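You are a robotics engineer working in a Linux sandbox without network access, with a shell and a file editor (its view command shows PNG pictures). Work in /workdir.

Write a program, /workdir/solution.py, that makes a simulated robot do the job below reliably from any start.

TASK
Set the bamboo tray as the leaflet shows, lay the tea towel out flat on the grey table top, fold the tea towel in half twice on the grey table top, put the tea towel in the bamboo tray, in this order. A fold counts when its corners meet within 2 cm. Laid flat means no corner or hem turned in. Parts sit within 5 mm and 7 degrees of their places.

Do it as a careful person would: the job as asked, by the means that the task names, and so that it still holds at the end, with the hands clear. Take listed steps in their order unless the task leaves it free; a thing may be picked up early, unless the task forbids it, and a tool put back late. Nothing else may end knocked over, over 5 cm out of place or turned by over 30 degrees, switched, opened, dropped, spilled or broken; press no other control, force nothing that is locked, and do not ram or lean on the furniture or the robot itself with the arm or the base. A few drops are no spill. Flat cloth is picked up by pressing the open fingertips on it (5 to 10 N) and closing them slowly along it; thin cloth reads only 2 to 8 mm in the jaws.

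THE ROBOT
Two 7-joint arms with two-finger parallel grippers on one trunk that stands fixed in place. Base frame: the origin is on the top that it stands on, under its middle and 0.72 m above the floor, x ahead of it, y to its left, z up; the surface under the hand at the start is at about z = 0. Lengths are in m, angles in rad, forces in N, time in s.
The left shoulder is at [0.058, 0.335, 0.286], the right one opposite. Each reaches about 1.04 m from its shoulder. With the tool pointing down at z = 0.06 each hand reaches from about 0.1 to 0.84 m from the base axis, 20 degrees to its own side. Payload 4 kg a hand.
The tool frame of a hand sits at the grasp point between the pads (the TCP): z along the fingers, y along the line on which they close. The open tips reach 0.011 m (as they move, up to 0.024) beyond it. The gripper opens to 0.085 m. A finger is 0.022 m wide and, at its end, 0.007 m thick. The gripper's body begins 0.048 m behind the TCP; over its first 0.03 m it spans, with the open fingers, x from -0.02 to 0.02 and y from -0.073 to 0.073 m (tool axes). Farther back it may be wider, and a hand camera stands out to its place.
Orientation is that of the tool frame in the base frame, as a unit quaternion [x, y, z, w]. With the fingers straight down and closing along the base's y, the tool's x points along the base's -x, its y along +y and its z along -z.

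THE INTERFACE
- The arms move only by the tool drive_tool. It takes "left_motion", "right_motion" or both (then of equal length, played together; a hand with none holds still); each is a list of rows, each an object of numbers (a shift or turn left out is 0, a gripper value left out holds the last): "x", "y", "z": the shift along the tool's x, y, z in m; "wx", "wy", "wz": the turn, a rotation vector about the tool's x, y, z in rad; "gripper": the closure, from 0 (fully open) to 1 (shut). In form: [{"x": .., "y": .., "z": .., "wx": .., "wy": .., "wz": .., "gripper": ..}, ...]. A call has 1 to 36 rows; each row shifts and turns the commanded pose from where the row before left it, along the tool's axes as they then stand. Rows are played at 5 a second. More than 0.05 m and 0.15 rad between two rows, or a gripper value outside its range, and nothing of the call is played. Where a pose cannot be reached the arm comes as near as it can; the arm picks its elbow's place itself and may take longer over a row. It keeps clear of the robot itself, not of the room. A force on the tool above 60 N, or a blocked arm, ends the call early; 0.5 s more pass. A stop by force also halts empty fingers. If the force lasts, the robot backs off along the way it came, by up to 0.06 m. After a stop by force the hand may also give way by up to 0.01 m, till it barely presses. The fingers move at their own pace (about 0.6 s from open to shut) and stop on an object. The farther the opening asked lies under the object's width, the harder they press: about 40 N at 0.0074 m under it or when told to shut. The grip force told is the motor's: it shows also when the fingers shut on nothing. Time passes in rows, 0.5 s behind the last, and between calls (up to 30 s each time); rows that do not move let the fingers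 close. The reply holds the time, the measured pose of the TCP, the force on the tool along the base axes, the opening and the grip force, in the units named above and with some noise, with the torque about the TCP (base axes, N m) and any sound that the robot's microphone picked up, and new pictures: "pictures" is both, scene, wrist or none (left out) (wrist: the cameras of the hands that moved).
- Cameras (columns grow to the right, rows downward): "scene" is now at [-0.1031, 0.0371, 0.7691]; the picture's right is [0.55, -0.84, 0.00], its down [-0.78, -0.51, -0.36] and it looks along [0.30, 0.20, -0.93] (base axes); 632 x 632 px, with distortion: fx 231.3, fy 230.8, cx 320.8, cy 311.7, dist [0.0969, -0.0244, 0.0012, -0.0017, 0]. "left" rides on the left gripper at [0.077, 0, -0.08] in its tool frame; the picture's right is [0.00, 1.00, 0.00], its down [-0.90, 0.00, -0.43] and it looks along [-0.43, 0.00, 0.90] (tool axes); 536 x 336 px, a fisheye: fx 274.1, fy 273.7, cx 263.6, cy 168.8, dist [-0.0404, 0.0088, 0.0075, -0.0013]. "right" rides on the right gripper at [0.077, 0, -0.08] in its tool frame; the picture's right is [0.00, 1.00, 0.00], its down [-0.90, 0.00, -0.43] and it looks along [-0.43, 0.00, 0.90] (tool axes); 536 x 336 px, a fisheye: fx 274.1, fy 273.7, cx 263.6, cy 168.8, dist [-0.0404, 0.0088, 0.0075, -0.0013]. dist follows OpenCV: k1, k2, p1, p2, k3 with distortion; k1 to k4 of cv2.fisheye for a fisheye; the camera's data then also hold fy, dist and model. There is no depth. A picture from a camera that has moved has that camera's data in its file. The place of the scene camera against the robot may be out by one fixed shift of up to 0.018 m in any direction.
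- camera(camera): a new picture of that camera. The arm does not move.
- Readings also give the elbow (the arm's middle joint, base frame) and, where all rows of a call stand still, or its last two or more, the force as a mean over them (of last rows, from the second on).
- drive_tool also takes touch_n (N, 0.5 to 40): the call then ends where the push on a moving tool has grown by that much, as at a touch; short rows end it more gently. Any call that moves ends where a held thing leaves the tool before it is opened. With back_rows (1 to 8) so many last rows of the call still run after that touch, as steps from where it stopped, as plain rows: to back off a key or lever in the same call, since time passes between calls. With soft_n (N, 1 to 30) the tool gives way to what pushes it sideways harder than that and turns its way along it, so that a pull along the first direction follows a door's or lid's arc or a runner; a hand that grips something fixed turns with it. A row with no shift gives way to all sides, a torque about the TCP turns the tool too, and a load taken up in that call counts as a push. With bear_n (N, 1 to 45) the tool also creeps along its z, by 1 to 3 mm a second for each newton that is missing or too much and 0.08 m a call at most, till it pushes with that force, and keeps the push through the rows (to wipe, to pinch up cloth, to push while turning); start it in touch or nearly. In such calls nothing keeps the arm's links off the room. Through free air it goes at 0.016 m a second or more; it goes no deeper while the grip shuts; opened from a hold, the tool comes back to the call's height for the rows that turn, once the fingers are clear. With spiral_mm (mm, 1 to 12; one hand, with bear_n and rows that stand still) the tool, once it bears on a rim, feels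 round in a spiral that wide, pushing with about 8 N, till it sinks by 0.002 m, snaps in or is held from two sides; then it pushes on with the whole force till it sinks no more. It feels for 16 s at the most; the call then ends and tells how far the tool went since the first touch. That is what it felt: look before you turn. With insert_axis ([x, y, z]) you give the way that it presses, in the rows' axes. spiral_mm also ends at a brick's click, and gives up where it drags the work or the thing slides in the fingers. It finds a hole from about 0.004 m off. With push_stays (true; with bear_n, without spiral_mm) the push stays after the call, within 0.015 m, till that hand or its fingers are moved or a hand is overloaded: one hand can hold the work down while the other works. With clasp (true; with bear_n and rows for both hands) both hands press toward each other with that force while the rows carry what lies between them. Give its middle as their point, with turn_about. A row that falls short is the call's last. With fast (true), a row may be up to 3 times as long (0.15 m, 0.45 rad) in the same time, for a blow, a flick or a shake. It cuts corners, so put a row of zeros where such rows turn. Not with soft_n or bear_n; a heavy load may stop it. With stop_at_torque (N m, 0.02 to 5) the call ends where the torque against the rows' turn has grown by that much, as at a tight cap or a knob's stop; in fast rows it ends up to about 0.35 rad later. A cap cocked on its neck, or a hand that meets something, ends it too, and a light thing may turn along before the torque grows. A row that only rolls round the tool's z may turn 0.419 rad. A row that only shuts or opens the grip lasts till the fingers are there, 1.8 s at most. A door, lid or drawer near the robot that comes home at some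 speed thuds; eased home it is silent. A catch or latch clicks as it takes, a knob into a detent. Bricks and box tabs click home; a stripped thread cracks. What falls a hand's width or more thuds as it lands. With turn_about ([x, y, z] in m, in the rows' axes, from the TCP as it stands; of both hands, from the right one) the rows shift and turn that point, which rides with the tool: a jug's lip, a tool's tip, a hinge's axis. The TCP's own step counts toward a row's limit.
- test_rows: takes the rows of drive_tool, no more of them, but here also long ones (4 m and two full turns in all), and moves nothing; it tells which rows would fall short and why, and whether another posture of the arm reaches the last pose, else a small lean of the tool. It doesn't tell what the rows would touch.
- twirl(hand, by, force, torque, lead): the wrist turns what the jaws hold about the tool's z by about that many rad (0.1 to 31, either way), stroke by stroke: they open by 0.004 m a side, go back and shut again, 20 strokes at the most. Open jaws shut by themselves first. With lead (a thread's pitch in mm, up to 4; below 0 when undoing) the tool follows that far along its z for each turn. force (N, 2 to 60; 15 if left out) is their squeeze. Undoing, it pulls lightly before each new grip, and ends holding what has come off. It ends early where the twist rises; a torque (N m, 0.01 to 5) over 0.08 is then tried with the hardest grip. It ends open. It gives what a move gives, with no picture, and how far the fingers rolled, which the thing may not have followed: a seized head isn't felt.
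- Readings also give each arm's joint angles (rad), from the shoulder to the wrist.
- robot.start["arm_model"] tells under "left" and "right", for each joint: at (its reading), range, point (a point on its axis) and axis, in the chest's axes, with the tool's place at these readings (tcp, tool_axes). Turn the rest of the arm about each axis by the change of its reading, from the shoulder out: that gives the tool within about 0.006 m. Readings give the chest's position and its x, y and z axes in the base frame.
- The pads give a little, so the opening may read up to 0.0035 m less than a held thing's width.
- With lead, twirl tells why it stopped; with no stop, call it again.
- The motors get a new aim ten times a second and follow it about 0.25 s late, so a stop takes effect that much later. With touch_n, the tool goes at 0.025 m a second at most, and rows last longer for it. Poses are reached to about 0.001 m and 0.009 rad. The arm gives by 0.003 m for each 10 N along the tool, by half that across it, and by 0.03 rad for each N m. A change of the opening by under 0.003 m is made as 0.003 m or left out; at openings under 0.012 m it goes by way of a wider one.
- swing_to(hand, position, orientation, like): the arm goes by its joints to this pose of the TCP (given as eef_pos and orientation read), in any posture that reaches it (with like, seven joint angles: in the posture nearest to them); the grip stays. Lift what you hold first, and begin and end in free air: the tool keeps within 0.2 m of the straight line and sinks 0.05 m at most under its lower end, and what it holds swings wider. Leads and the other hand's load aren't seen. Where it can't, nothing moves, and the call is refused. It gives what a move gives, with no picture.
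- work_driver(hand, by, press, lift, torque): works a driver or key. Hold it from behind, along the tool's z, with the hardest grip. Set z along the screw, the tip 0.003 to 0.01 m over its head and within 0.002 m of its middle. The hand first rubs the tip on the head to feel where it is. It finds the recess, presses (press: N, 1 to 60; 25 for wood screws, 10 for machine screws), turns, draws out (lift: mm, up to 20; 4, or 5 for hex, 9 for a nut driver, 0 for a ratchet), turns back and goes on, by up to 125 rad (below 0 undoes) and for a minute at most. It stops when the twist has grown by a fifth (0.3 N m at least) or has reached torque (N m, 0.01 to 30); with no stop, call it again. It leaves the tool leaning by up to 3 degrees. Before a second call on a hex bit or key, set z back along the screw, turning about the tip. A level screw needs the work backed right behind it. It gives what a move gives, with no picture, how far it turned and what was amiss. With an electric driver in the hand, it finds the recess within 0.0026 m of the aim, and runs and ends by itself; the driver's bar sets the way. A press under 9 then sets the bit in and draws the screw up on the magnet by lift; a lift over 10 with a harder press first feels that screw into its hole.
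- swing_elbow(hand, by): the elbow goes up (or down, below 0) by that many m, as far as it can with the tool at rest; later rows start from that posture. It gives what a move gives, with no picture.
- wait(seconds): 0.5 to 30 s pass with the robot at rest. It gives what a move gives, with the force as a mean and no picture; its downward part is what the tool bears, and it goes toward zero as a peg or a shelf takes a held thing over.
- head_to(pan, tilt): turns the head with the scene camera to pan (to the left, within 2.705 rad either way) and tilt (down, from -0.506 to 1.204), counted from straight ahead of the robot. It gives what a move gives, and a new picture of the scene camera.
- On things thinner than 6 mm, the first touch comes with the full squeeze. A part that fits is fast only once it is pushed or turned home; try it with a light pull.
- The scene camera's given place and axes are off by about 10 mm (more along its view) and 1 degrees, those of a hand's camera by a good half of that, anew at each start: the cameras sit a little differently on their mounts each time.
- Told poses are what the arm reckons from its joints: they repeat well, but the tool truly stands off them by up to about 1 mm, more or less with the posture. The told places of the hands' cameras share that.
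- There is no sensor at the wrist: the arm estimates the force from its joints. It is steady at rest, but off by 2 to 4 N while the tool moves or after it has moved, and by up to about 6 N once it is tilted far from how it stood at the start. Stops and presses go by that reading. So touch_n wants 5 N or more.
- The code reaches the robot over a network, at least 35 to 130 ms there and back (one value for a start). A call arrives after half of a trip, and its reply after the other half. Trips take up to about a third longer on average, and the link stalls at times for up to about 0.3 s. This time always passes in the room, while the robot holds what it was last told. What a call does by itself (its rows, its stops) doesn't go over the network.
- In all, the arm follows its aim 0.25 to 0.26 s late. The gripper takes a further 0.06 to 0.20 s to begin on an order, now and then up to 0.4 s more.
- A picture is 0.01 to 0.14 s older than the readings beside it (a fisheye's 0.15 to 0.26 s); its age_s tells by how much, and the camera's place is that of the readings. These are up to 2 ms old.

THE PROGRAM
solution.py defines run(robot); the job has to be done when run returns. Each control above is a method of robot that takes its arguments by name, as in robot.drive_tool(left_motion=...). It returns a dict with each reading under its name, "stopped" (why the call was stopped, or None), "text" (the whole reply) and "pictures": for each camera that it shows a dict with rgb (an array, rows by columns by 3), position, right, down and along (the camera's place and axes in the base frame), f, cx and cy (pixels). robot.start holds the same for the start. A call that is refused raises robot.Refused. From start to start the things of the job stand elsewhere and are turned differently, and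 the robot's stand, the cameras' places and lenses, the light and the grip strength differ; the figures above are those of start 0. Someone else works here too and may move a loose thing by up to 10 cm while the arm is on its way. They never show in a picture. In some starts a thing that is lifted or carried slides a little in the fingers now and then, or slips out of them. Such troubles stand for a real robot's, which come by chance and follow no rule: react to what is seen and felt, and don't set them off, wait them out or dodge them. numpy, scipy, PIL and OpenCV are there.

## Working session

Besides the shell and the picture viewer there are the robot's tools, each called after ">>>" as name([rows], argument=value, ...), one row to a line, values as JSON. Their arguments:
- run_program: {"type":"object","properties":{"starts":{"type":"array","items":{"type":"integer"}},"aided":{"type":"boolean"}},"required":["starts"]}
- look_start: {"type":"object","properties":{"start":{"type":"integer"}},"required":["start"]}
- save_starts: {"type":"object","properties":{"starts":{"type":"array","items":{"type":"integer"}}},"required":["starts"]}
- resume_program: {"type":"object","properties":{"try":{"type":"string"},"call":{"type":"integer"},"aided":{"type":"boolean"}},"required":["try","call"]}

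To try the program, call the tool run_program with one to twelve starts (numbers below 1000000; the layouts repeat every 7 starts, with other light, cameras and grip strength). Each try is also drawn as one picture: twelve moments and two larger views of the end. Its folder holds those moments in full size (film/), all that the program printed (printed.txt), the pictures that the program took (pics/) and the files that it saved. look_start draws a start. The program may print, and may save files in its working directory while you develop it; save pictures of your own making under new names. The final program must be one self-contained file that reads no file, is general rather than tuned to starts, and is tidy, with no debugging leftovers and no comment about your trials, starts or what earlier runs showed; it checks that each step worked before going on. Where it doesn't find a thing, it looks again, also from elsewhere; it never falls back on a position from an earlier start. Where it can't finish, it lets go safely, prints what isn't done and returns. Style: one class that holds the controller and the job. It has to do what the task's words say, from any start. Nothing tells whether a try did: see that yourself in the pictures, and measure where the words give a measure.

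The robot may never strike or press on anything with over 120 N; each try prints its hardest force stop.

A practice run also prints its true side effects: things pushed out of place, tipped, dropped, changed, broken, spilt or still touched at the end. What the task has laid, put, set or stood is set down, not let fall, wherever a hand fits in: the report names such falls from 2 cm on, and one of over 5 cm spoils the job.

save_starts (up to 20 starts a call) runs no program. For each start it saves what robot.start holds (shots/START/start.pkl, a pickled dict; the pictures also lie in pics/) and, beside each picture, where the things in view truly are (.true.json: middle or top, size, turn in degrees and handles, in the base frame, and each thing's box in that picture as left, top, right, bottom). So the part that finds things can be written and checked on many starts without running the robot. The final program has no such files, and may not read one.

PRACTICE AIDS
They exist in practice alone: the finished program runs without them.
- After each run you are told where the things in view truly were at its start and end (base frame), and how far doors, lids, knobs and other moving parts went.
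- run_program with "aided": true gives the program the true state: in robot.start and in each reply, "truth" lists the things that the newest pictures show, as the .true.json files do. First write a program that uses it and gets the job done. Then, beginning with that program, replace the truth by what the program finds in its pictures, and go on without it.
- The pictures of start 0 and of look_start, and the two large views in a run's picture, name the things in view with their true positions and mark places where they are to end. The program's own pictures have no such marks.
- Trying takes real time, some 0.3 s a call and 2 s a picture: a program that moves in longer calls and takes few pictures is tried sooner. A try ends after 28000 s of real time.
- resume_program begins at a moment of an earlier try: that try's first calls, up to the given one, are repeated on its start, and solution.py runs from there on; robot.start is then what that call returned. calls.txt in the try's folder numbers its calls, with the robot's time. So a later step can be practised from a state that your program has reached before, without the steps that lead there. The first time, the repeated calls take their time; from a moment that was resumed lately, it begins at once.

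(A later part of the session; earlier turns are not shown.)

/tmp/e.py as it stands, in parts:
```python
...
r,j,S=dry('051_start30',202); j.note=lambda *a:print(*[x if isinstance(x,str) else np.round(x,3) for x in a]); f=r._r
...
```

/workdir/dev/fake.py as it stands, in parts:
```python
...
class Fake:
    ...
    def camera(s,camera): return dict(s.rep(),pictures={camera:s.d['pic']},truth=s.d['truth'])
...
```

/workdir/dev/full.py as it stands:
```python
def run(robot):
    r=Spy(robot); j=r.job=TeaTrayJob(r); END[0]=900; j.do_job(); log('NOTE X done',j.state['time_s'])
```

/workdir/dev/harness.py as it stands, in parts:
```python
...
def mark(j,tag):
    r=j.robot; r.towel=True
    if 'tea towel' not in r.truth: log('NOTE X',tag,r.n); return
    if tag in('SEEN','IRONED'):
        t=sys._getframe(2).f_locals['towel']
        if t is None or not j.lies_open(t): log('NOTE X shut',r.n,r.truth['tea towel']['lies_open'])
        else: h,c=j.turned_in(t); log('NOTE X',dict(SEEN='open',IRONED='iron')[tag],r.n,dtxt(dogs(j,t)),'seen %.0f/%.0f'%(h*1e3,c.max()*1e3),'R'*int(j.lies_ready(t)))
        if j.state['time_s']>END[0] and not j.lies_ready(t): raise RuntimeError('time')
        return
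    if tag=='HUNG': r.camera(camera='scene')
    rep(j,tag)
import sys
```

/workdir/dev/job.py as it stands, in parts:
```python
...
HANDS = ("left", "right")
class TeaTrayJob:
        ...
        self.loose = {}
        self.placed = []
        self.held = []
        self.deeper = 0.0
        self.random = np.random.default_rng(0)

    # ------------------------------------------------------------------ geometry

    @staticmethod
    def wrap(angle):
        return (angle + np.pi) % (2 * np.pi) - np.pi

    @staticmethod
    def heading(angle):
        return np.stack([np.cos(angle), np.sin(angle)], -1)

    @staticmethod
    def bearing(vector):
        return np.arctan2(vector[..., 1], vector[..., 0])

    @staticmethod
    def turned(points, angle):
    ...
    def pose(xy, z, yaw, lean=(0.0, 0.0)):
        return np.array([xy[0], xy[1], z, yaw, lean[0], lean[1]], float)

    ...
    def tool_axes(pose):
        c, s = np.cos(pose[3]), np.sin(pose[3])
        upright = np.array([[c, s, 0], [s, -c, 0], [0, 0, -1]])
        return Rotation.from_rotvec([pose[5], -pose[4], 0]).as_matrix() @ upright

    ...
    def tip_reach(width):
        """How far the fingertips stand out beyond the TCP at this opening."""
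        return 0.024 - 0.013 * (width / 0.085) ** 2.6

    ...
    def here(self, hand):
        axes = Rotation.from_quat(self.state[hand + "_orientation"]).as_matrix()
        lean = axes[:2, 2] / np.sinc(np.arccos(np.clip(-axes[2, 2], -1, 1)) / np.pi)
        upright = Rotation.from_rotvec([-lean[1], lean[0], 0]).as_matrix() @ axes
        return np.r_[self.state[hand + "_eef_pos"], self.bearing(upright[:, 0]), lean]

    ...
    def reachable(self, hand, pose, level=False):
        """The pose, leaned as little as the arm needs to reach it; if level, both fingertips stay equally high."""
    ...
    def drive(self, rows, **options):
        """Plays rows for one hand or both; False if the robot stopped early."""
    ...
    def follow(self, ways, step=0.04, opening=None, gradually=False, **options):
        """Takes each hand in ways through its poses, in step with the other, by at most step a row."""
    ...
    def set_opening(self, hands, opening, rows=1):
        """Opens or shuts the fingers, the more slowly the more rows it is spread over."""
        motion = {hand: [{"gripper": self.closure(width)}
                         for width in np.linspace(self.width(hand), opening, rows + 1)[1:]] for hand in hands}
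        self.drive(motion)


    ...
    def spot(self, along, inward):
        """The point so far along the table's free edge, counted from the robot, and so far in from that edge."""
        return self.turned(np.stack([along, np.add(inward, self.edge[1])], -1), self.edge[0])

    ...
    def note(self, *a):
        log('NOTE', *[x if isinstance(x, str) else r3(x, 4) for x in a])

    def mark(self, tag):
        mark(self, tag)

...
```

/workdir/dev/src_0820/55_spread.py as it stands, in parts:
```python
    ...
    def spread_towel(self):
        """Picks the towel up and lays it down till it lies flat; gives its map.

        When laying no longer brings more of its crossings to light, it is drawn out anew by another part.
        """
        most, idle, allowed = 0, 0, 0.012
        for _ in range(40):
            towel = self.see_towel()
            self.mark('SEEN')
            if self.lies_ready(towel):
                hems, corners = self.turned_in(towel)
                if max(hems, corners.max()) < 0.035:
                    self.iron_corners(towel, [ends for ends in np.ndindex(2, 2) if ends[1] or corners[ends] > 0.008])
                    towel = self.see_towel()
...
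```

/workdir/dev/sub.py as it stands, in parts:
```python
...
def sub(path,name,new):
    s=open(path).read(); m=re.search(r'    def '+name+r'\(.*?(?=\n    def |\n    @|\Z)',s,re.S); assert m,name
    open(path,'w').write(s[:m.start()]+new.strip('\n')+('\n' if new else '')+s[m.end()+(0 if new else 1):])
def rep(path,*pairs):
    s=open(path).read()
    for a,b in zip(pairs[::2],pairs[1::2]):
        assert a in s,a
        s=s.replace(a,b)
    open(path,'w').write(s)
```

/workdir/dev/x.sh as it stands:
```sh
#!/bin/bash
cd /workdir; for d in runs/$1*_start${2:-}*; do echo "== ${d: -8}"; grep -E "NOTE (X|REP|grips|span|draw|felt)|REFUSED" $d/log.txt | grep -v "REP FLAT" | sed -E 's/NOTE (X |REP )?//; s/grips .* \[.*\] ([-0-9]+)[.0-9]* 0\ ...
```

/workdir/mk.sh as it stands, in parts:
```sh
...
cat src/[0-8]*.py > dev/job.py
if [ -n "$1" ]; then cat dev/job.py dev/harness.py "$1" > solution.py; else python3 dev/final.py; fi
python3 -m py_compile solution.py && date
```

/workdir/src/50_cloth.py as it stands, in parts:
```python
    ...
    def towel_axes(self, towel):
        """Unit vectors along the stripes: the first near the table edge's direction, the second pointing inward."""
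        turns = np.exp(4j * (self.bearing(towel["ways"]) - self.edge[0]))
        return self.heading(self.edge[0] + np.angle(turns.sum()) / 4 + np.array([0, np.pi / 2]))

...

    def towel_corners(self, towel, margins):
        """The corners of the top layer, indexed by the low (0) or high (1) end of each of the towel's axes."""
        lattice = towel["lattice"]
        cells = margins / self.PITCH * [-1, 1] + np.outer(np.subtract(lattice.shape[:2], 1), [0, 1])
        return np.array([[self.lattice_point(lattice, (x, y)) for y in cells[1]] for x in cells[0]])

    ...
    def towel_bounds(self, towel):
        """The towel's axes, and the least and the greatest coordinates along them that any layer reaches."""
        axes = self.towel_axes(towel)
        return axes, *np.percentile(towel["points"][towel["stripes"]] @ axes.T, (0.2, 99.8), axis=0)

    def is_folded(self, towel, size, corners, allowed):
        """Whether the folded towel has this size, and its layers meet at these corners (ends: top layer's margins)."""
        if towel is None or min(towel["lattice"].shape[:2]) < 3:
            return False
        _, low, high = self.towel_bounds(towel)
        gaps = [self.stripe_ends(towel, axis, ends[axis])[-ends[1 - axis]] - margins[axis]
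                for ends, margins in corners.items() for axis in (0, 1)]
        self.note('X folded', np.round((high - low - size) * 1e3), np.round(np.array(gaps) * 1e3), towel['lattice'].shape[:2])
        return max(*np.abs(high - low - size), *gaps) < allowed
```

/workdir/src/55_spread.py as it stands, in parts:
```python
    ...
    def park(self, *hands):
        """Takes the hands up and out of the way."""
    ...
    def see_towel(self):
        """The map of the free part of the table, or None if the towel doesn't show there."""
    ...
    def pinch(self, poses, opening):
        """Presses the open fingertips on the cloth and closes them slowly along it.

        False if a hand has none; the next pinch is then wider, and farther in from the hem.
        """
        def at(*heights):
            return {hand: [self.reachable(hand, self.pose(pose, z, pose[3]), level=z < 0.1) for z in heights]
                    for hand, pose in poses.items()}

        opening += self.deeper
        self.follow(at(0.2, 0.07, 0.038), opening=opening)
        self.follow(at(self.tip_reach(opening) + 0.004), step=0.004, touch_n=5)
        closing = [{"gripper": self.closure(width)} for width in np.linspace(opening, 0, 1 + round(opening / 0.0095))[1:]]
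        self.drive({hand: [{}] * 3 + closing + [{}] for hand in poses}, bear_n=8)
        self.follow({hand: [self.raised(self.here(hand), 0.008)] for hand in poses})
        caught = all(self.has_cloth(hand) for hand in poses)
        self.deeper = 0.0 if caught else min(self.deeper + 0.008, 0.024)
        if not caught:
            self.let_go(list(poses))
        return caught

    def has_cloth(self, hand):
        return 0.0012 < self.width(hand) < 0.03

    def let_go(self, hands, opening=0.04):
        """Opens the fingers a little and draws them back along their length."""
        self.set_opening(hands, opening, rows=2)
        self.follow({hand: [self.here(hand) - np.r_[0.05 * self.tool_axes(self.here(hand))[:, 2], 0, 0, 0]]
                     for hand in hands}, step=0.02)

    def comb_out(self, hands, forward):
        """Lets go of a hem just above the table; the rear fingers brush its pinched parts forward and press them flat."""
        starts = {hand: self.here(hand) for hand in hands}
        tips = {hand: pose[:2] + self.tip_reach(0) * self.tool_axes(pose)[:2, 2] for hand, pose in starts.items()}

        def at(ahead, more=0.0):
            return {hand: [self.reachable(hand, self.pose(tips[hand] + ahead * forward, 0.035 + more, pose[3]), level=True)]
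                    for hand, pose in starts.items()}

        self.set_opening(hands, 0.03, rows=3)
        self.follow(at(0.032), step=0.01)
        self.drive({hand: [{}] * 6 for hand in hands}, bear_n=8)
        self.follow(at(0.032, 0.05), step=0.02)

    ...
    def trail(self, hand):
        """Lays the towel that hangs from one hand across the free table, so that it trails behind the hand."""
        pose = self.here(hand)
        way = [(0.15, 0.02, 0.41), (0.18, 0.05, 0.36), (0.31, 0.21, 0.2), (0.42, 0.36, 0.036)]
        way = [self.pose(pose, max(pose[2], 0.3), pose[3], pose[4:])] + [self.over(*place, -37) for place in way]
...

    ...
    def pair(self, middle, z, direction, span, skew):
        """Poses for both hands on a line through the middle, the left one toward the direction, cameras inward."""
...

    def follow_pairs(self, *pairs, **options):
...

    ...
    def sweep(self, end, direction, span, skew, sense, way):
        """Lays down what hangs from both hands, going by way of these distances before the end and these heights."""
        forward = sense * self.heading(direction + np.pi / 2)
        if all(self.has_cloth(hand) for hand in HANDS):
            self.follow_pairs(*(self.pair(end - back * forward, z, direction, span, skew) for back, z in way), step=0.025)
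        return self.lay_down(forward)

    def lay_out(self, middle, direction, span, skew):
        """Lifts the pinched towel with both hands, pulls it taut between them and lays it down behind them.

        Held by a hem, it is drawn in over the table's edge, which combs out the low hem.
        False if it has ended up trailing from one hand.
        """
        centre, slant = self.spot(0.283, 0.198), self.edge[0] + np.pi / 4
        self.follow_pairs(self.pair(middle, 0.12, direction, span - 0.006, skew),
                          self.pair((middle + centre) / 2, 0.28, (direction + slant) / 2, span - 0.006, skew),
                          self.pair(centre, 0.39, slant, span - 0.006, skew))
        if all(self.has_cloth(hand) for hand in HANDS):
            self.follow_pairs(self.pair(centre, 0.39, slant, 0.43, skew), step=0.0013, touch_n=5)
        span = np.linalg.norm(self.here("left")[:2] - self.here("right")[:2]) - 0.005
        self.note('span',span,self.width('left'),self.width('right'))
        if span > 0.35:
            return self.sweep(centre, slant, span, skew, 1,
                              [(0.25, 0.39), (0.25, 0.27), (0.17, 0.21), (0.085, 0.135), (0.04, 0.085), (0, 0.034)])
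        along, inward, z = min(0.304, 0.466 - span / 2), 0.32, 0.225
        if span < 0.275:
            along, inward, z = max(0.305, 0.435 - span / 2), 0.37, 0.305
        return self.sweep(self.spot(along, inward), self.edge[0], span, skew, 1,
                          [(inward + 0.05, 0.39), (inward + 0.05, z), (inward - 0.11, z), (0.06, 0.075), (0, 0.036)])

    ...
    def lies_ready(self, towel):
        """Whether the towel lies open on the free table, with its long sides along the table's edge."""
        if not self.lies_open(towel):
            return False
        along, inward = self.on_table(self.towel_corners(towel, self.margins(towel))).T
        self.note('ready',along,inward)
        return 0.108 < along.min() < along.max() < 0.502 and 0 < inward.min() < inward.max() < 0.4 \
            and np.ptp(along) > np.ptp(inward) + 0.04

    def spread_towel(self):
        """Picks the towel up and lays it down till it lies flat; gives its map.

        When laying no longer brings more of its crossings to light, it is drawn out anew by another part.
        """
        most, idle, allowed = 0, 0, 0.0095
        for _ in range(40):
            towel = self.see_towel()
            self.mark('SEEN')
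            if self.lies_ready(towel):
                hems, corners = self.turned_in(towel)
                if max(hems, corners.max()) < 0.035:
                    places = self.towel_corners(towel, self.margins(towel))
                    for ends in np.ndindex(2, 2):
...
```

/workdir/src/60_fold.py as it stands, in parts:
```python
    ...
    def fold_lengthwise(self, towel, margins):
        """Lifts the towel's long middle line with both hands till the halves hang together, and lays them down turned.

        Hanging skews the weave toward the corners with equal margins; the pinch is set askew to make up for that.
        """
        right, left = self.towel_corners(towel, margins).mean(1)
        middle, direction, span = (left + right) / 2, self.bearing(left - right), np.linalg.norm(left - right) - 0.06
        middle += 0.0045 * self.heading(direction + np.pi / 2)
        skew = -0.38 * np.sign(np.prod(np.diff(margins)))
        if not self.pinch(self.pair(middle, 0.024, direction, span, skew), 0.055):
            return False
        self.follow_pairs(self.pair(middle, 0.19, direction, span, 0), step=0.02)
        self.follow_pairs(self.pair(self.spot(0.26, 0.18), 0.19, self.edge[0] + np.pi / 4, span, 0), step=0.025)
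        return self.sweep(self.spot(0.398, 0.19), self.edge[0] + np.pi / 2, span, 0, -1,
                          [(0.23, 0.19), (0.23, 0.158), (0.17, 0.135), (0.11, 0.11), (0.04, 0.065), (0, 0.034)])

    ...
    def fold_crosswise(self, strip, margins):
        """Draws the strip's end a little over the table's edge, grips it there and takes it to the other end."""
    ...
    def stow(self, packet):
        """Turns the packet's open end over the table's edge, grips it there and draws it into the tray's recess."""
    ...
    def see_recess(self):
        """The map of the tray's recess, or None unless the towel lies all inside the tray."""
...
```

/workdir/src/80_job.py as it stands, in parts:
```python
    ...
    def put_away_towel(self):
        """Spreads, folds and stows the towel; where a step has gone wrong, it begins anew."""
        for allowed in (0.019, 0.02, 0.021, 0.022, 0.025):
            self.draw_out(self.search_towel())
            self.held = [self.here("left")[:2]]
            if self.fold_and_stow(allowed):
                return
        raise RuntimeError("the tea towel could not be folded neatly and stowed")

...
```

```bash
cd /workdir && grep -n "lay_down\|comb_out\|stripe_ends\|strip_corners" src/*.py | cut -c1-150; python3 - <<'E'
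import sys; sys.path.insert(0,'dev')
from sub import *
f='src/55_spread.py'
sub(f,'comb_out','''
    def comb_out(self, hands, forward, ahead=0.032, higher=0.0):
        """Lets go just above the table; the rear fingers brush the pinched parts forward and press them flat."""
        starts = {hand: self.here(hand) for hand in hands}
        tips = {hand: pose[:2] + self.tip_reach(0) * self.tool_axes(pose)[:2, 2] for hand, pose in starts.items()}

        def at(*way):
            return {hand: [self.reachable(hand, self.pose(tips[hand] + by * forward, 0.035 + up, pose[3]), level=True)
                           for by, up in way] for hand, pose in starts.items()}

        self.mark('SUB held%d' % len(hands))
        self.set_opening(hands, 0.03, rows=3)
        self.mark('SUB open%d' % len(hands))
        self.follow(at((0, higher), (ahead, higher), (ahead, 0)), step=0.01)
        self.mark('SUB comb%d' % len(hands))
        self.drive({hand: [{}] * 6 for hand in hands}, bear_n=8)
        self.follow(at((ahead, 0.05)), step=0.02)
''')
sub(f,'lay_down','')
sub(f,'sweep','''
    def sweep(self, end, direction, span, skew, sense, way, **combing):
        """Lays down what hangs from both hands, going by way of these distances before the end and these heights.

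        False where one hand has lost its hold, so that the other had to trail the towel.
        """
        forward = sense * self.heading(direction + np.pi / 2)
        if all(self.has_cloth(hand) for hand in HANDS):
            poses = (self.pair(end - back * forward, z, direction, span, skew) for back, z in way)
            self.follow_pairs(*poses, step=0.025)
        holders = [hand for hand in HANDS if self.has_cloth(hand)]
        if len(holders) == 2 and self.here("left")[2] < 0.06:
            self.comb_out(HANDS, forward, **combing)
            return True
        idle = [hand for hand in HANDS if hand not in holders[:1]]
        self.let_go(idle)
        self.park(*idle)
        for hand in holders[:1]:
            self.trail(hand)
        return False
''')
rep(f,'min(0.304, 0.466 - span / 2)','min(0.308, 0.466 - span / 2)','0.108 < along.min()','0.1 < along.min()','0, 0, 0.0095','0, 0, 0.012')
f='src/60_fold.py'
rep(f,'''        return self.sweep(self.spot(0.398, 0.19), self.edge[0] + np.pi / 2, span, 0, -1,
                          [(0.23, 0.19), (0.23, 0.158), (0.17, 0.135), (0.11, 0.11), (0.04, 0.065), (0, 0.034)])''',
'''        way = [(0.23, 0.19), (0.23, 0.158), (0.17, 0.135), (0.11, 0.11), (0.04, 0.065), (0, 0.034)]
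        return self.sweep(self.spot(0.398, 0.19), self.edge[0] + np.pi / 2, span, 0, -1, way, ahead=0.014, higher=0.018)''')
sub(f,'fold_and_stow','''
    def fold_and_stow(self, slack):
        """Takes the towel through all its steps; False as soon as its layers miss each other."""
        for _ in range(4):
            towel = self.spread_towel()
            margins = self.margins(towel)
            self.mark('FLAT')
            if self.fold_lengthwise(towel, margins):
                self.face = self.face_up(margins)
                break
        (near, far), (back, front) = margins
        width, length = self.PITCH * np.sort(self.LATTICE)
        strip, margins = self.see_towel(), np.array([[front, back], [near, far]])
        self.mark('FOLD1')
        if not self.is_folded(strip, (width / 2, length), margins, [(0, 0), (0, 1)], 0.011, slack):
            return False
        self.fold_crosswise(strip, margins)
        packet = self.see_towel()
        self.mark('FOLD2')
        if not self.is_folded(packet, (width / 2, length / 2), [[back], [near]], [(0, 1)], 0.0155, slack):
            return False
        self.stow(packet)
        packet = self.see_recess()
        self.mark('STOWED')
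        return self.is_folded(packet, (length / 2, width / 2), [[near], [back]], [(0, 0)], 0.0135, slack)
''')
rep(f,'-0.38 * np.sign(np.prod(np.diff(margins)))','-0.38 * self.face_up(margins)')
f='src/50_cloth.py'
sub(f,'is_folded','''
    def stick_out(self, towel, margins, ends):
        """How far lower layers stand out beyond the top layer's corner at these ends of the towel's axes."""
        ways = self.towel_axes(towel) * (2 * np.array(ends) - 1)[:, None]
        places = towel["points"][towel["stripes"]] @ ways.T
        near = np.linalg.norm(places - places[places.sum(1).argmax()], axis=1) < 0.06
        gaps = np.percentile(places[near], 99, axis=0) - ways @ self.towel_corners(towel, margins)[ends]
        # The lattice may have run on over a lower layer, by a whole pitch.
        return np.linalg.norm(np.maximum((gaps + 0.012) % self.PITCH - 0.012, 0))

    def is_folded(self, towel, size, margins, corners, allowed, slack):
        """Whether the folded towel has this size, and its layers meet at these corners."""
        if towel is None or min(towel["lattice"].shape[:2]) < 3:
            return False
        _, low, high = self.towel_bounds(towel)
        gap = max(self.stick_out(towel, np.array(margins), ends) for ends in corners)
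        self.note('X folded', np.round((high - low - size) * 1e3), np.round(gap * 1e3), towel['lattice'].shape[:2])
        return np.abs(high - low - size).max() < 0.016 + slack and gap < allowed + slack
''')
rep(f,'''    def towel_corners(self''','''    @staticmethod
    def face_up(margins):
        """Which face of the towel shows, 1 or -1, going by how its wide margins follow each other round it."""
        return np.sign(np.prod(np.diff(margins)))

    def towel_corners(self''')
rep('src/05_init.py','        self.deeper = 0.0\n','        self.deeper = 0.0\n        self.face = None\n')
rep('src/80_job.py','for allowed in (0.019, 0.02, 0.021, 0.022, 0.025):','for slack in (0, 0.001, 0.002, 0.004, 0.008):','fold_and_stow(allowed)','fold_and_stow(slack)')
E
grep -n "def spread_towel" -A42 src/55_spread.py
```

```text
src/50_cloth.py:125:    def stripe_ends(self, towel, axis, end):
src/50_cloth.py:137:        return np.array([[np.median(self.stripe_ends(towel, axis, end)) for end in (0, 1)] for axis in (0, 1)])
src/50_cloth.py:155:        hems = [margins[axis, end] - self.stripe_ends(towel, axis, end).min() for axis, end in np.ndindex(2, 2)]
src/50_cloth.py:177:        gaps = [self.stripe_ends(towel, axis, ends[axis])[-ends[1 - axis]] - margins[axis]
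src/55_spread.py:62:    def comb_out(self, hands, forward):
src/55_spread.py:199:        return self.lay_down(forward)
src/55_spread.py:224:    def lay_down(self, forward):
src/55_spread.py:228:            self.comb_out(HANDS, forward)
src/60_fold.py:60:            near, far = self.strip_corners(strip, margins)
src/60_fold.py:68:            near, far = self.strip_corners(strip, margins)
src/60_fold.py:82:        self.comb_out(["right"], lengthwise)
src/60_fold.py:84:    def strip_corners(self, strip, margins):
249:    def spread_towel(self):
250-        """Picks the towel up and lays it down till it lies flat; gives its map.
251-
252-        When laying no longer brings more of its crossings to light, it is drawn out anew by another part.
253-        """
254-        most, idle, allowed = 0, 0, 0.012
255-        for _ in range(40):
256-            towel = self.see_towel()
257-            self.mark('SEEN')
258-            if self.lies_ready(towel):
259-                hems, corners = self.turned_in(towel)
260-                if max(hems, corners.max()) < 0.035:
261-                    places = self.towel_corners(towel, self.margins(towel))
262-                    for ends in np.ndindex(2, 2):
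263-                        if ends[1] or corners[ends] > 0.005:
264-                            self.iron(places[ends], (2 * np.array(ends) - 1) @ self.towel_axes(towel) / np.sqrt(2))
265-                    towel = self.see_towel()
266-                    self.mark('IRONED')
267-                    if self.lies_open(towel) and max(map(np.max, self.turned_in(towel))) < allowed:
268-                        return towel
269-                    allowed = min(allowed + 0.002, 0.02)
270-            shown = 0 if towel is None else len(towel["dots"])
271-            grips = None
272-            if shown <= 5:
273-                towel = self.search_towel()
274-            elif most == 0:
275-                grips = self.diagonal_grips(towel) or self.hem_grips(towel)
276-            elif shown > most + 3 or idle < (2 if shown < 48 else 8):
277-                grips = self.hem_grips(towel)
278-            if grips is None:
279-                self.draw_out(towel)
280-                most = 0
281-            elif self.pinch(self.pair(grips[0], 0.024, *grips[1:]), self.PINCH):
282-                idle = 1 if shown > most + 3 else idle + 1
283-                most = max(most, shown) if self.lay_out(*grips) else 0
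284-            self.held = [self.here(hand)[:2] for hand in HANDS if self.here(hand)[2] < 0.15]
285-        raise RuntimeError("the tea towel could not be laid flat")
```

```bash
cd /workdir && python3 - <<'E'
import sys; sys.path.insert(0,'dev')
from sub import *
rep('src/05_init.py','        self.face = None\n','')
rep('src/60_fold.py','                self.face = self.face_up(margins)\n','')
f='src/55_spread.py'
rep(f,'''            if self.lies_ready(towel):
''','''            if self.lies_ready(towel) and (self.face_up(self.margins(towel)) > 0 or idle > 3):
''','''        When laying no longer brings more of its crossings to light, it is drawn out anew by another part.
''','''        It is turned to the face on which its corners curl less, so that it also takes its creases one way only.
        When laying no longer brings more of its crossings to light, it is drawn out anew by another part.
''')
rep('dev/harness.py',"    if tag=='HUNG': r.camera(camera='scene')\n","    if tag.startswith('SUB'):\n        if tag[-1]!='1': return\n        r.camera(camera='scene')\n")
E
./mk.sh dev/full.py; sed -i 's/(open|iron|FOLD|IRON|STOW)/(open|iron|FOLD|IRON|STOW|SUB held|TURNED)/' dev/x.sh
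```

```text
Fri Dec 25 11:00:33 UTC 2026
```

>>> run_program(starts=[122,123,124,125,126,127,128,129,130,131,132,133], aided=true)

```text
start 122: the program ran to its end; ended at 722 s after 370 calls; force stops 0; side effects: none; picture: runs/066_start122/film.png
truly, at the start (base frame, m): brewing cup middle [0.368, 0.116, 0.037], turned 48.0 degrees; steel infuser middle [0.261, -0.003, 0.032], turned 48.0 degrees; china lid middle [0.382, 0.009, 0.021], turned 48.0 degrees; tasting bowl middle [0.322, -0.058, 0.027], turned 48.0 degrees; sample jar middle [0.438, 0.066, 0.032], turned 48.0 degrees; sand timer middle [0.311, 0.06, 0.042], turned 48.0 degrees; tea towel middle [0.589, 0.655, 0.017], its own corners [[0.648, 0.542, 0.001], [0.747, 0.611, 0.001], [0.558, 0.821, 0.001], [0.446, 0.727, 0.001]], 43% lying open; grey table top top [0.235, 0.288, 0.0], turned -135.0 degrees; bamboo tray top [0.589, 0.309, 0.006], turned 45.0 degrees; short parts board middle [0.344, 0.03, 0.003], turned 48.0 degrees; tasting leaflet middle [0.204, 0.595, 0.133], turned 58.0 degrees; bamboo tray middle [0.56, 0.338, 0.012], turned 45.0 degrees
truly, at the end (base frame, m): brewing cup middle [0.413, 0.354, 0.037], turned 76.0 degrees; steel infuser middle [0.413, 0.353, 0.052], turned 87.0 degrees; china lid middle [0.414, 0.353, 0.086], turned 76.0 degrees; tasting bowl middle [0.469, 0.41, 0.027], turned 76.0 degrees; sample jar middle [0.516, 0.457, 0.032], turned 77.0 degrees; sand timer middle [0.555, 0.494, 0.042], turned 77.0 degrees; tea towel middle [0.582, 0.315, 0.012], its own corners [[0.563, 0.213, 0.022], [0.558, 0.213, 0.021], [0.558, 0.207, 0.016], [0.552, 0.225, 0.007]], 27% lying open; grey table top top [0.235, 0.288, 0.0],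 turned -135.0 degrees; bamboo tray top [0.588, 0.308, 0.006], turned 45.0 degrees; bamboo tray middle [0.56, 0.337, 0.012], turned 45.0 degrees; tasting leaflet middle [0.204, 0.595, 0.133], turned 58.0 degrees

start 123: the program ran to its end; ended at 793 s after 403 calls; force stops 0; side effects: none; picture: runs/066_start123/film.png
truly, at the start (base frame, m): brewing cup middle [0.408, 0.124, 0.037], turned 40.0 degrees; steel infuser middle [0.286, 0.02, 0.032], turned 40.0 degrees; china lid middle [0.408, 0.016, 0.021], turned 40.0 degrees; tasting bowl middle [0.339, -0.042, 0.027], turned 40.0 degrees; sample jar middle [0.471, 0.065, 0.032], turned 40.0 degrees; sand timer middle [0.344, 0.076, 0.042], turned 40.0 degrees; tea towel middle [0.588, 0.655, 0.017], its own corners [[0.648, 0.542, 0.001], [0.746, 0.611, 0.001], [0.558, 0.821, 0.001], [0.446, 0.727, 0.001]], 43% lying open; grey table top top [0.235, 0.289, 0.0], turned -135.0 degrees; bamboo tray top [0.589, 0.309, 0.006], turned 45.0 degrees; short parts board middle [0.373, 0.041, 0.003], turned 40.0 degrees; tasting leaflet middle [0.189, 0.62, 0.133], turned 41.0 degrees; bamboo tray middle [0.56, 0.338, 0.012], turned 45.0 degrees
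truly, at the end (base frame, m): brewing cup middle [0.413, 0.353, 0.037], turned 68.0 degrees; steel infuser middle [0.412, 0.353, 0.052], turned 89.0 degrees; china lid middle [0.413, 0.354, 0.086], turned 69.0 degrees; tasting bowl middle [0.469, 0.41, 0.027], turned 69.0 degrees; sample jar middle [0.517, 0.459, 0.032], turned 69.0 degrees; sand timer middle [0.555, 0.495, 0.042], turned 69.0 degrees; tea towel middle [0.582, 0.309, 0.012], its own corners [[0.564, 0.207, 0.012], [0.556, 0.204, 0.011], [0.559, 0.202, 0.008], [0.553, 0.208, 0.007]], 27% lying open; grey table top top [0.235, 0.289, 0.0], turned -135.0 degrees; bamboo tray top [0.589, 0.309, 0.006], turned 45.0 degrees; bamboo tray middle [0.56, 0.338, 0.012], turned 45.0 degrees; tasting leaflet middle [0.189, 0.62, 0.133], turned 41.0 degrees

start 124: the program ran to its end; ended at 794 s after 403 calls; force stops 0; side effects: none; picture: runs/066_start124/film.png
truly, at the start (base frame, m): brewing cup middle [0.388, 0.118, 0.037], turned 35.0 degrees; steel infuser middle [0.258, 0.025, 0.032], turned 35.0 degrees; china lid middle [0.379, 0.01, 0.021], turned 35.0 degrees; tasting bowl middle [0.306, -0.042, 0.027], turned 35.0 degrees; sample jar middle [0.446, 0.054, 0.032], turned 35.0 degrees; sand timer middle [0.32, 0.075, 0.042], turned 35.0 degrees; tea towel middle [0.588, 0.655, 0.017], its own corners [[0.648, 0.542, 0.001], [0.746, 0.611, 0.001], [0.558, 0.821, 0.001], [0.446, 0.727, 0.001]], 43% lying open; grey table top top [0.235, 0.289, 0.0], turned -135.0 degrees; bamboo tray top [0.589, 0.309, 0.006], turned 45.0 degrees; short parts board middle [0.346, 0.039, 0.003], turned 35.0 degrees; tasting leaflet middle [0.223, 0.575, 0.133], turned 53.0 degrees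; bamboo tray middle [0.56, 0.338, 0.012], turned 45.0 degrees
truly, at the end (base frame, m): brewing cup middle [0.412, 0.354, 0.037], turned 64.0 degrees; steel infuser middle [0.412, 0.353, 0.052], turned 84.0 degrees; china lid middle [0.413, 0.353, 0.086], turned 65.0 degrees; tasting bowl middle [0.469, 0.41, 0.027], turned 64.0 degrees; sample jar middle [0.517, 0.458, 0.032], turned 64.0 degrees; sand timer middle [0.555, 0.495, 0.042], turned 64.0 degrees; tea towel middle [0.584, 0.311, 0.011], its own corners [[0.566, 0.211, 0.012], [0.562, 0.232, 0.01], [0.562, 0.201, 0.012], [0.558, 0.205, 0.01]], 28% lying open; grey table top top [0.235, 0.289, 0.0], turned -135.0 degrees; bamboo tray top [0.589, 0.309, 0.006], turned 45.0 degrees; bamboo tray middle [0.56, 0.338, 0.012], turned 45.0 degrees; tasting leaflet middle [0.223, 0.575, 0.133], turned 53.0 degrees

start 125: the program ran to its end; ended at 784 s after 399 calls; force stops 0; side effects: none; picture: runs/066_start125/film.png
truly, at the start (base frame, m): brewing cup middle [0.402, 0.113, 0.037], turned 34.0 degrees; steel infuser middle [0.27, 0.023, 0.032], turned 34.0 degrees; china lid middle [0.391, 0.006, 0.021], turned 34.0 degrees; tasting bowl middle [0.316, -0.045, 0.027], turned 34.0 degrees; sample jar middle [0.458, 0.048, 0.032], turned 34.0 degrees; sand timer middle [0.333, 0.072, 0.042], turned 34.0 degrees; tea towel middle [0.588, 0.655, 0.017], its own corners [[0.648, 0.542, 0.001], [0.746, 0.611, 0.001], [0.558, 0.821, 0.001], [0.446, 0.727, 0.001]], 43% lying open; grey table top top [0.235, 0.289, 0.0], turned -135.0 degrees; bamboo tray top [0.589, 0.309, 0.006], turned 45.0 degrees; short parts board middle [0.359, 0.035, 0.003], turned 34.0 degrees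; bamboo tray middle [0.56, 0.338, 0.012], turned 45.0 degrees; tasting leaflet middle [0.206, 0.612, 0.133], turned 45.0 degrees
truly, at the end (base frame, m): brewing cup middle [0.413, 0.355, 0.037], turned 63.0 degrees; steel infuser middle [0.412, 0.354, 0.052], turned 82.0 degrees; china lid middle [0.413, 0.355, 0.086], turned 63.0 degrees; tasting bowl middle [0.468, 0.41, 0.027], turned 63.0 degrees; sample jar middle [0.517, 0.459, 0.032], turned 63.0 degrees; sand timer middle [0.555, 0.496, 0.042], turned 63.0 degrees; tea towel middle [0.583, 0.31, 0.011], its own corners [[0.563, 0.208, 0.014], [0.558, 0.207, 0.012], [0.559, 0.201, 0.011], [0.557, 0.205, 0.009]], 29% lying open; grey table top top [0.235, 0.289, 0.0], turned -135.0 degrees; bamboo tray top [0.589, 0.309, 0.006], turned 45.0 degrees; bamboo tray middle [0.56, 0.338, 0.012], turned 45.0 degrees; tasting leaflet middle [0.206, 0.612, 0.133], turned 45.0 degrees

start 126: the program ran to its end; ended at 708 s after 370 calls; force stops 0; side effects: none; picture: runs/066_start126/film.png
truly, at the start (base frame, m): brewing cup middle [0.418, 0.117, 0.037], turned 32.0 degrees; steel infuser middle [0.283, 0.031, 0.032], turned 32.0 degrees; china lid middle [0.403, 0.01, 0.021], turned 32.0 degrees; tasting bowl middle [0.327, -0.038, 0.027], turned 32.0 degrees; sample jar middle [0.472, 0.051, 0.032], turned 32.0 degrees; sand timer middle [0.348, 0.079, 0.042], turned 32.0 degrees; tea towel middle [0.588, 0.655, 0.017], its own corners [[0.648, 0.542, 0.001], [0.746, 0.611, 0.001], [0.558, 0.821, 0.001], [0.446, 0.727, 0.001]], 43% lying open; grey table top top [0.235, 0.289, 0.0], turned -135.0 degrees; bamboo tray top [0.589, 0.309, 0.006], turned 45.0 degrees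; short parts board middle [0.372, 0.041, 0.003], turned 32.0 degrees; bamboo tray middle [0.56, 0.338, 0.012], turned 45.0 degrees; tasting leaflet middle [0.189, 0.602, 0.133], turned 45.0 degrees
truly, at the end (base frame, m): brewing cup middle [0.413, 0.354, 0.037], turned 60.0 degrees; steel infuser middle [0.413, 0.353, 0.052], turned 91.0 degrees; china lid middle [0.414, 0.353, 0.086], turned 61.0 degrees; tasting bowl middle [0.47, 0.41, 0.027], turned 61.0 degrees; sample jar middle [0.518, 0.46, 0.032], turned 60.0 degrees; sand timer middle [0.556, 0.496, 0.042], turned 61.0 degrees; tea towel middle [0.581, 0.312, 0.011], its own corners [[0.562, 0.207, 0.014], [0.558, 0.207, 0.013], [0.559, 0.204, 0.012], [0.557, 0.207, 0.01]], 27% lying open; grey table top top [0.235, 0.289, 0.0], turned -135.0 degrees; bamboo tray top [0.589, 0.31, 0.006], turned 45.0 degrees; bamboo tray middle [0.56, 0.339, 0.012], turned 45.0 degrees; tasting leaflet middle [0.189, 0.602, 0.133], turned 45.0 degrees

start 127: the program ran to its end; ended at 709 s after 366 calls; force stops 0; side effects: none; picture: runs/066_start127/film.png
truly, at the start (base frame, m): brewing cup middle [0.396, 0.122, 0.037], turned 40.0 degrees; steel infuser middle [0.274, 0.019, 0.032], turned 40.0 degrees; china lid middle [0.396, 0.014, 0.021], turned 40.0 degrees; tasting bowl middle [0.327, -0.044, 0.027], turned 40.0 degrees; sample jar middle [0.459, 0.064, 0.032], turned 40.0 degrees; sand timer middle [0.332, 0.074, 0.042], turned 40.0 degrees; tea towel middle [0.589, 0.655, 0.017], its own corners [[0.648, 0.542, 0.001], [0.747, 0.611, 0.001], [0.558, 0.821, 0.001], [0.446, 0.727, 0.001]], 43% lying open; grey table top top [0.235, 0.288, 0.0], turned -135.0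 degrees; bamboo tray top [0.589, 0.309, 0.006], turned 45.0 degrees; tasting leaflet middle [0.227, 0.585, 0.133], turned 46.0 degrees; short parts board middle [0.361, 0.04, 0.003], turned 40.0 degrees; bamboo tray middle [0.56, 0.338, 0.012], turned 45.0 degrees
truly, at the end (base frame, m): brewing cup middle [0.415, 0.353, 0.037], turned 69.0 degrees; steel infuser middle [0.415, 0.352, 0.052], turned 89.0 degrees; china lid middle [0.416, 0.352, 0.086], turned 69.0 degrees; tasting bowl middle [0.47, 0.407, 0.027], turned 70.0 degrees; sample jar middle [0.519, 0.457, 0.032], turned 69.0 degrees; sand timer middle [0.556, 0.493, 0.042], turned 76.0 degrees; tea towel middle [0.579, 0.313, 0.011], its own corners [[0.561, 0.211, 0.017], [0.551, 0.211, 0.01], [0.555, 0.205, 0.009], [0.55, 0.209, 0.007]], 28% lying open; grey table top top [0.235, 0.288, 0.0], turned -135.0 degrees; bamboo tray top [0.59, 0.308, 0.006], turned 45.0 degrees; bamboo tray middle [0.561, 0.337, 0.012], turned 45.0 degrees; tasting leaflet middle [0.227, 0.585, 0.133], turned 46.0 degrees

start 128: the program ran to its end; ended at 1275 s after 578 calls; force stops 0; side effects: none; picture: runs/066_start128/film.png
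truly, at the start (base frame, m): brewing cup middle [0.408, 0.128, 0.037], turned 36.0 degrees; steel infuser middle [0.279, 0.033, 0.032], turned 36.0 degrees; china lid middle [0.4, 0.02, 0.021], turned 36.0 degrees; tasting bowl middle [0.328, -0.033, 0.027], turned 36.0 degrees; sample jar middle [0.467, 0.065, 0.032], turned 36.0 degrees; sand timer middle [0.341, 0.084, 0.042], turned 36.0 degrees; tea towel middle [0.589, 0.655, 0.017], its own corners [[0.648, 0.542, 0.001], [0.747, 0.611, 0.001], [0.558, 0.821, 0.001], [0.446, 0.727, 0.001]], 43% lying open; grey table top top [0.235, 0.288, 0.0], turned -135.0 degrees; bamboo tray top [0.589, 0.309, 0.006], turned 45.0 degrees; short parts board middle [0.367, 0.048, 0.003], turned 36.0 degrees; tasting leaflet middle [0.219, 0.565, 0.133], turned 40.0 degrees
truly, at the end (base frame, m): brewing cup middle [0.414, 0.354, 0.037], turned 65.0 degrees; steel infuser middle [0.413, 0.353, 0.052], turned 25.0 degrees; china lid middle [0.414, 0.353, 0.086], turned 65.0 degrees; tasting bowl middle [0.469, 0.409, 0.027], turned 65.0 degrees; sample jar middle [0.518, 0.458, 0.032], turned 65.0 degrees; sand timer middle [0.555, 0.494, 0.042], turned 65.0 degrees; tea towel middle [0.366, 0.206, 0.012], its own corners [[0.501, 0.114, 0.001], [0.421, 0.213, 0.033], [0.387, 0.286, 0.001], [0.375, 0.082, 0.007]], 35% lying open; grey table top top [0.235, 0.288, 0.0], turned -135.0 degrees; bamboo tray top [0.589, 0.309, 0.006], turned 45.0 degrees; bamboo tray middle [0.56, 0.338, 0.012], turned 45.0 degrees; tasting leaflet middle [0.219, 0.565, 0.133], turned 40.0 degrees
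Not done: the tea towel is not folded and in the tray (time).

start 129: the program ran to its end; ended at 819 s after 423 calls; force stops 0; side effects: none; picture: runs/066_start129/film.png
truly, at the start (base frame, m): brewing cup middle [0.368, 0.116, 0.037], turned 48.0 degrees; steel infuser middle [0.261, -0.003, 0.032], turned 48.0 degrees; china lid middle [0.382, 0.009, 0.021], turned 48.0 degrees; tasting bowl middle [0.322, -0.058, 0.027], turned 48.0 degrees; sample jar middle [0.438, 0.066, 0.032], turned 48.0 degrees; sand timer middle [0.311, 0.06, 0.042], turned 48.0 degrees; tea towel middle [0.588, 0.655, 0.017], its own corners [[0.648, 0.542, 0.001], [0.746, 0.611, 0.001], [0.558, 0.821, 0.001], [0.446, 0.727, 0.001]], 43% lying open; grey table top top [0.235, 0.289, 0.0], turned -135.0 degrees; bamboo tray top [0.589, 0.309, 0.006], turned 45.0 degrees; short parts board middle [0.344, 0.03, 0.003], turned 48.0 degrees; tasting leaflet middle [0.204, 0.595, 0.133], turned 58.0 degrees; bamboo tray middle [0.56, 0.338, 0.012], turned 45.0 degrees
truly, at the end (base frame, m): brewing cup middle [0.413, 0.354, 0.037], turned 77.0 degrees; steel infuser middle [0.412, 0.353, 0.052], turned 87.0 degrees; china lid middle [0.414, 0.354, 0.086], turned 83.0 degrees; tasting bowl middle [0.467, 0.41, 0.027], turned 77.0 degrees; sample jar middle [0.515, 0.459, 0.032], turned 106.0 degrees; sand timer middle [0.551, 0.496, 0.042], turned 77.0 degrees; tea towel middle [0.577, 0.314, 0.011], its own corners [[0.557, 0.212, 0.018], [0.553, 0.211, 0.012], [0.559, 0.206, 0.012], [0.558, 0.209, 0.007]], 28% lying open; grey table top top [0.235, 0.289, 0.0], turned -135.0 degrees; bamboo tray top [0.587, 0.31, 0.006], turned 45.0 degrees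; bamboo tray middle [0.558, 0.339, 0.012], turned 45.0 degrees; tasting leaflet middle [0.204, 0.595, 0.133], turned 58.0 degrees

start 130: the program ran to its end; ended at 285 s after 173 calls; force stops 0; side effects: none; picture: runs/066_start130/film.png
truly, at the start (base frame, m): brewing cup middle [0.408, 0.124, 0.037], turned 40.0 degrees; steel infuser middle [0.286, 0.02, 0.032], turned 40.0 degrees; china lid middle [0.408, 0.016, 0.021], turned 40.0 degrees; tasting bowl middle [0.339, -0.042, 0.027], turned 40.0 degrees; sample jar middle [0.471, 0.065, 0.032], turned 40.0 degrees; sand timer middle [0.344, 0.076, 0.042], turned 40.0 degrees; tea towel middle [0.588, 0.655, 0.017], its own corners [[0.648, 0.542, 0.001], [0.746, 0.611, 0.001], [0.558, 0.821, 0.001], [0.446, 0.727, 0.001]], 43% lying open; grey table top top [0.235, 0.289, 0.0], turned -135.0 degrees; bamboo tray top [0.589, 0.309, 0.006], turned 45.0 degrees; tasting leaflet middle [0.189, 0.62, 0.133], turned 41.0 degrees; short parts board middle [0.373, 0.041, 0.003], turned 40.0 degrees; bamboo tray middle [0.56, 0.338, 0.012], turned 45.0 degrees
truly, at the end (base frame, m): brewing cup middle [0.413, 0.352, 0.037], turned 68.0 degrees; steel infuser middle [0.412, 0.351, 0.052], turned 92.0 degrees; china lid middle [0.413, 0.351, 0.086], turned 69.0 degrees; tasting bowl middle [0.325, -0.005, 0.031], turned 27.0 degrees; sample jar middle [0.471, 0.065, 0.032], turned 40.0 degrees; sand timer middle [0.344, 0.076, 0.042], turned 40.0 degrees; tea towel middle [0.588, 0.655, 0.017], its own corners [[0.648, 0.542, 0.001], [0.746, 0.611, 0.001], [0.558, 0.821, 0.001], [0.446, 0.727, 0.001]], 43% lying open; grey table top top [0.235, 0.289, 0.0], turned -135.0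 degrees; bamboo tray top [0.589, 0.309, 0.006], turned 45.0 degrees; bamboo tray middle [0.56, 0.338, 0.012], turned 45.0 degrees; tasting leaflet middle [0.189, 0.62, 0.133], turned 41.0 degrees
Not done: the tray is not set, nor the tea towel folded and put in it (the bowl was not found standing on the table).

start 131: the program ran to its end; ended at 868 s after 449 calls; force stops 0; side effects: none; picture: runs/066_start131/film.png
truly, at the start (base frame, m): brewing cup middle [0.388, 0.118, 0.037], turned 35.0 degrees; steel infuser middle [0.258, 0.025, 0.032], turned 35.0 degrees; china lid middle [0.379, 0.01, 0.021], turned 35.0 degrees; tasting bowl middle [0.306, -0.042, 0.027], turned 35.0 degrees; sample jar middle [0.446, 0.054, 0.032], turned 35.0 degrees; sand timer middle [0.32, 0.075, 0.042], turned 35.0 degrees; tea towel middle [0.589, 0.655, 0.017], its own corners [[0.648, 0.542, 0.001], [0.747, 0.611, 0.001], [0.558, 0.821, 0.001], [0.446, 0.727, 0.001]], 43% lying open; grey table top top [0.235, 0.288, 0.0], turned -135.0 degrees; bamboo tray top [0.589, 0.309, 0.006], turned 45.0 degrees; short parts board middle [0.346, 0.039, 0.003], turned 35.0 degrees; tasting leaflet middle [0.224, 0.575, 0.133], turned 53.0 degrees; bamboo tray middle [0.56, 0.338, 0.012], turned 45.0 degrees
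truly, at the end (base frame, m): brewing cup middle [0.413, 0.354, 0.037], turned 64.0 degrees; steel infuser middle [0.413, 0.354, 0.052], turned 84.0 degrees; china lid middle [0.414, 0.355, 0.086], turned 65.0 degrees; tasting bowl middle [0.469, 0.411, 0.027], turned 65.0 degrees; sample jar middle [0.517, 0.459, 0.032], turned 64.0 degrees; sand timer middle [0.554, 0.496, 0.042], turned 64.0 degrees; tea towel middle [0.58, 0.31, 0.011], its own corners [[0.564, 0.209, 0.018], [0.554, 0.207, 0.011], [0.556, 0.203, 0.009], [0.545, 0.205, 0.01]], 28% lying open; grey table top top [0.235, 0.288, 0.0], turned -135.0 degrees; bamboo tray top [0.589, 0.309, 0.006], turned 45.0 degrees; bamboo tray middle [0.56, 0.338, 0.012], turned 45.0 degrees; tasting leaflet middle [0.224, 0.575, 0.133], turned 53.0 degrees

start 132: the program ran to its end; ended at 780 s after 433 calls; force stops 0; side effects: none; picture: runs/066_start132/film.png
truly, at the start (base frame, m): brewing cup middle [0.402, 0.113, 0.037], turned 34.0 degrees; steel infuser middle [0.27, 0.023, 0.032], turned 34.0 degrees; china lid middle [0.391, 0.006, 0.021], turned 34.0 degrees; tasting bowl middle [0.316, -0.045, 0.027], turned 34.0 degrees; sample jar middle [0.458, 0.048, 0.032], turned 34.0 degrees; sand timer middle [0.333, 0.072, 0.042], turned 34.0 degrees; tea towel middle [0.588, 0.655, 0.017], its own corners [[0.648, 0.542, 0.001], [0.746, 0.611, 0.001], [0.558, 0.821, 0.001], [0.446, 0.727, 0.001]], 43% lying open; grey table top top [0.235, 0.289, 0.0], turned -135.0 degrees; bamboo tray top [0.589, 0.309, 0.006], turned 45.0 degrees; short parts board middle [0.359, 0.035, 0.003], turned 34.0 degrees; bamboo tray middle [0.56, 0.338, 0.012], turned 45.0 degrees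; tasting leaflet middle [0.206, 0.612, 0.133], turned 45.0 degrees
truly, at the end (base frame, m): brewing cup middle [0.413, 0.353, 0.037], turned 56.0 degrees; steel infuser middle [0.412, 0.352, 0.052], turned 83.0 degrees; china lid middle [0.413, 0.353, 0.086], turned 63.0 degrees; tasting bowl middle [0.469, 0.409, 0.027], turned 51.0 degrees; sample jar middle [0.517, 0.458, 0.032], turned 63.0 degrees; sand timer middle [0.555, 0.496, 0.042], turned 56.0 degrees; tea towel middle [0.58, 0.31, 0.013], its own corners [[0.559, 0.206, 0.015], [0.56, 0.206, 0.013], [0.555, 0.2, 0.012], [0.549, 0.21, 0.007]], 27% lying open; grey table top top [0.235, 0.289, 0.0], turned -135.0 degrees; bamboo tray top [0.589, 0.309, 0.006], turned 45.0 degrees; bamboo tray middle [0.56, 0.338, 0.012], turned 45.0 degrees; tasting leaflet middle [0.206, 0.612, 0.133], turned 45.0 degrees

start 133: the program ran to its end; ended at 669 s after 365 calls; force stops 0; side effects: none; picture: runs/066_start133/film.png
truly, at the start (base frame, m): brewing cup middle [0.418, 0.117, 0.037], turned 32.0 degrees; steel infuser middle [0.283, 0.031, 0.032], turned 32.0 degrees; china lid middle [0.403, 0.01, 0.021], turned 32.0 degrees; tasting bowl middle [0.327, -0.038, 0.027], turned 32.0 degrees; sample jar middle [0.472, 0.051, 0.032], turned 32.0 degrees; sand timer middle [0.348, 0.078, 0.042], turned 32.0 degrees; tea towel middle [0.589, 0.655, 0.017], its own corners [[0.648, 0.542, 0.001], [0.747, 0.611, 0.001], [0.558, 0.821, 0.001], [0.446, 0.727, 0.001]], 43% lying open; grey table top top [0.235, 0.288, 0.0], turned -135.0 degrees; bamboo tray top [0.589, 0.309, 0.006], turned 45.0 degrees; short parts board middle [0.372, 0.04, 0.003], turned 32.0 degrees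; tasting leaflet middle [0.19, 0.602, 0.133], turned 45.0 degrees; bamboo tray middle [0.56, 0.338, 0.012], turned 45.0 degrees
truly, at the end (base frame, m): brewing cup middle [0.414, 0.353, 0.037], turned 61.0 degrees; steel infuser middle [0.412, 0.352, 0.052], turned 92.0 degrees; china lid middle [0.413, 0.351, 0.086], turned 60.0 degrees; tasting bowl middle [0.47, 0.409, 0.027], turned 64.0 degrees; sample jar middle [0.518, 0.457, 0.032], turned 61.0 degrees; sand timer middle [0.555, 0.495, 0.042], turned 60.0 degrees; tea towel middle [0.579, 0.317, 0.012], its own corners [[0.559, 0.214, 0.013], [0.558, 0.212, 0.01], [0.56, 0.206, 0.008], [0.557, 0.213, 0.007]], 28% lying open; grey table top top [0.235, 0.288, 0.0], turned -135.0 degrees; bamboo tray top [0.589, 0.309, 0.006], turned 45.0 degrees; bamboo tray middle [0.56, 0.338, 0.012], turned 45.0 degrees; tasting leaflet middle [0.19, 0.602, 0.133], turned 45.0 degrees
```

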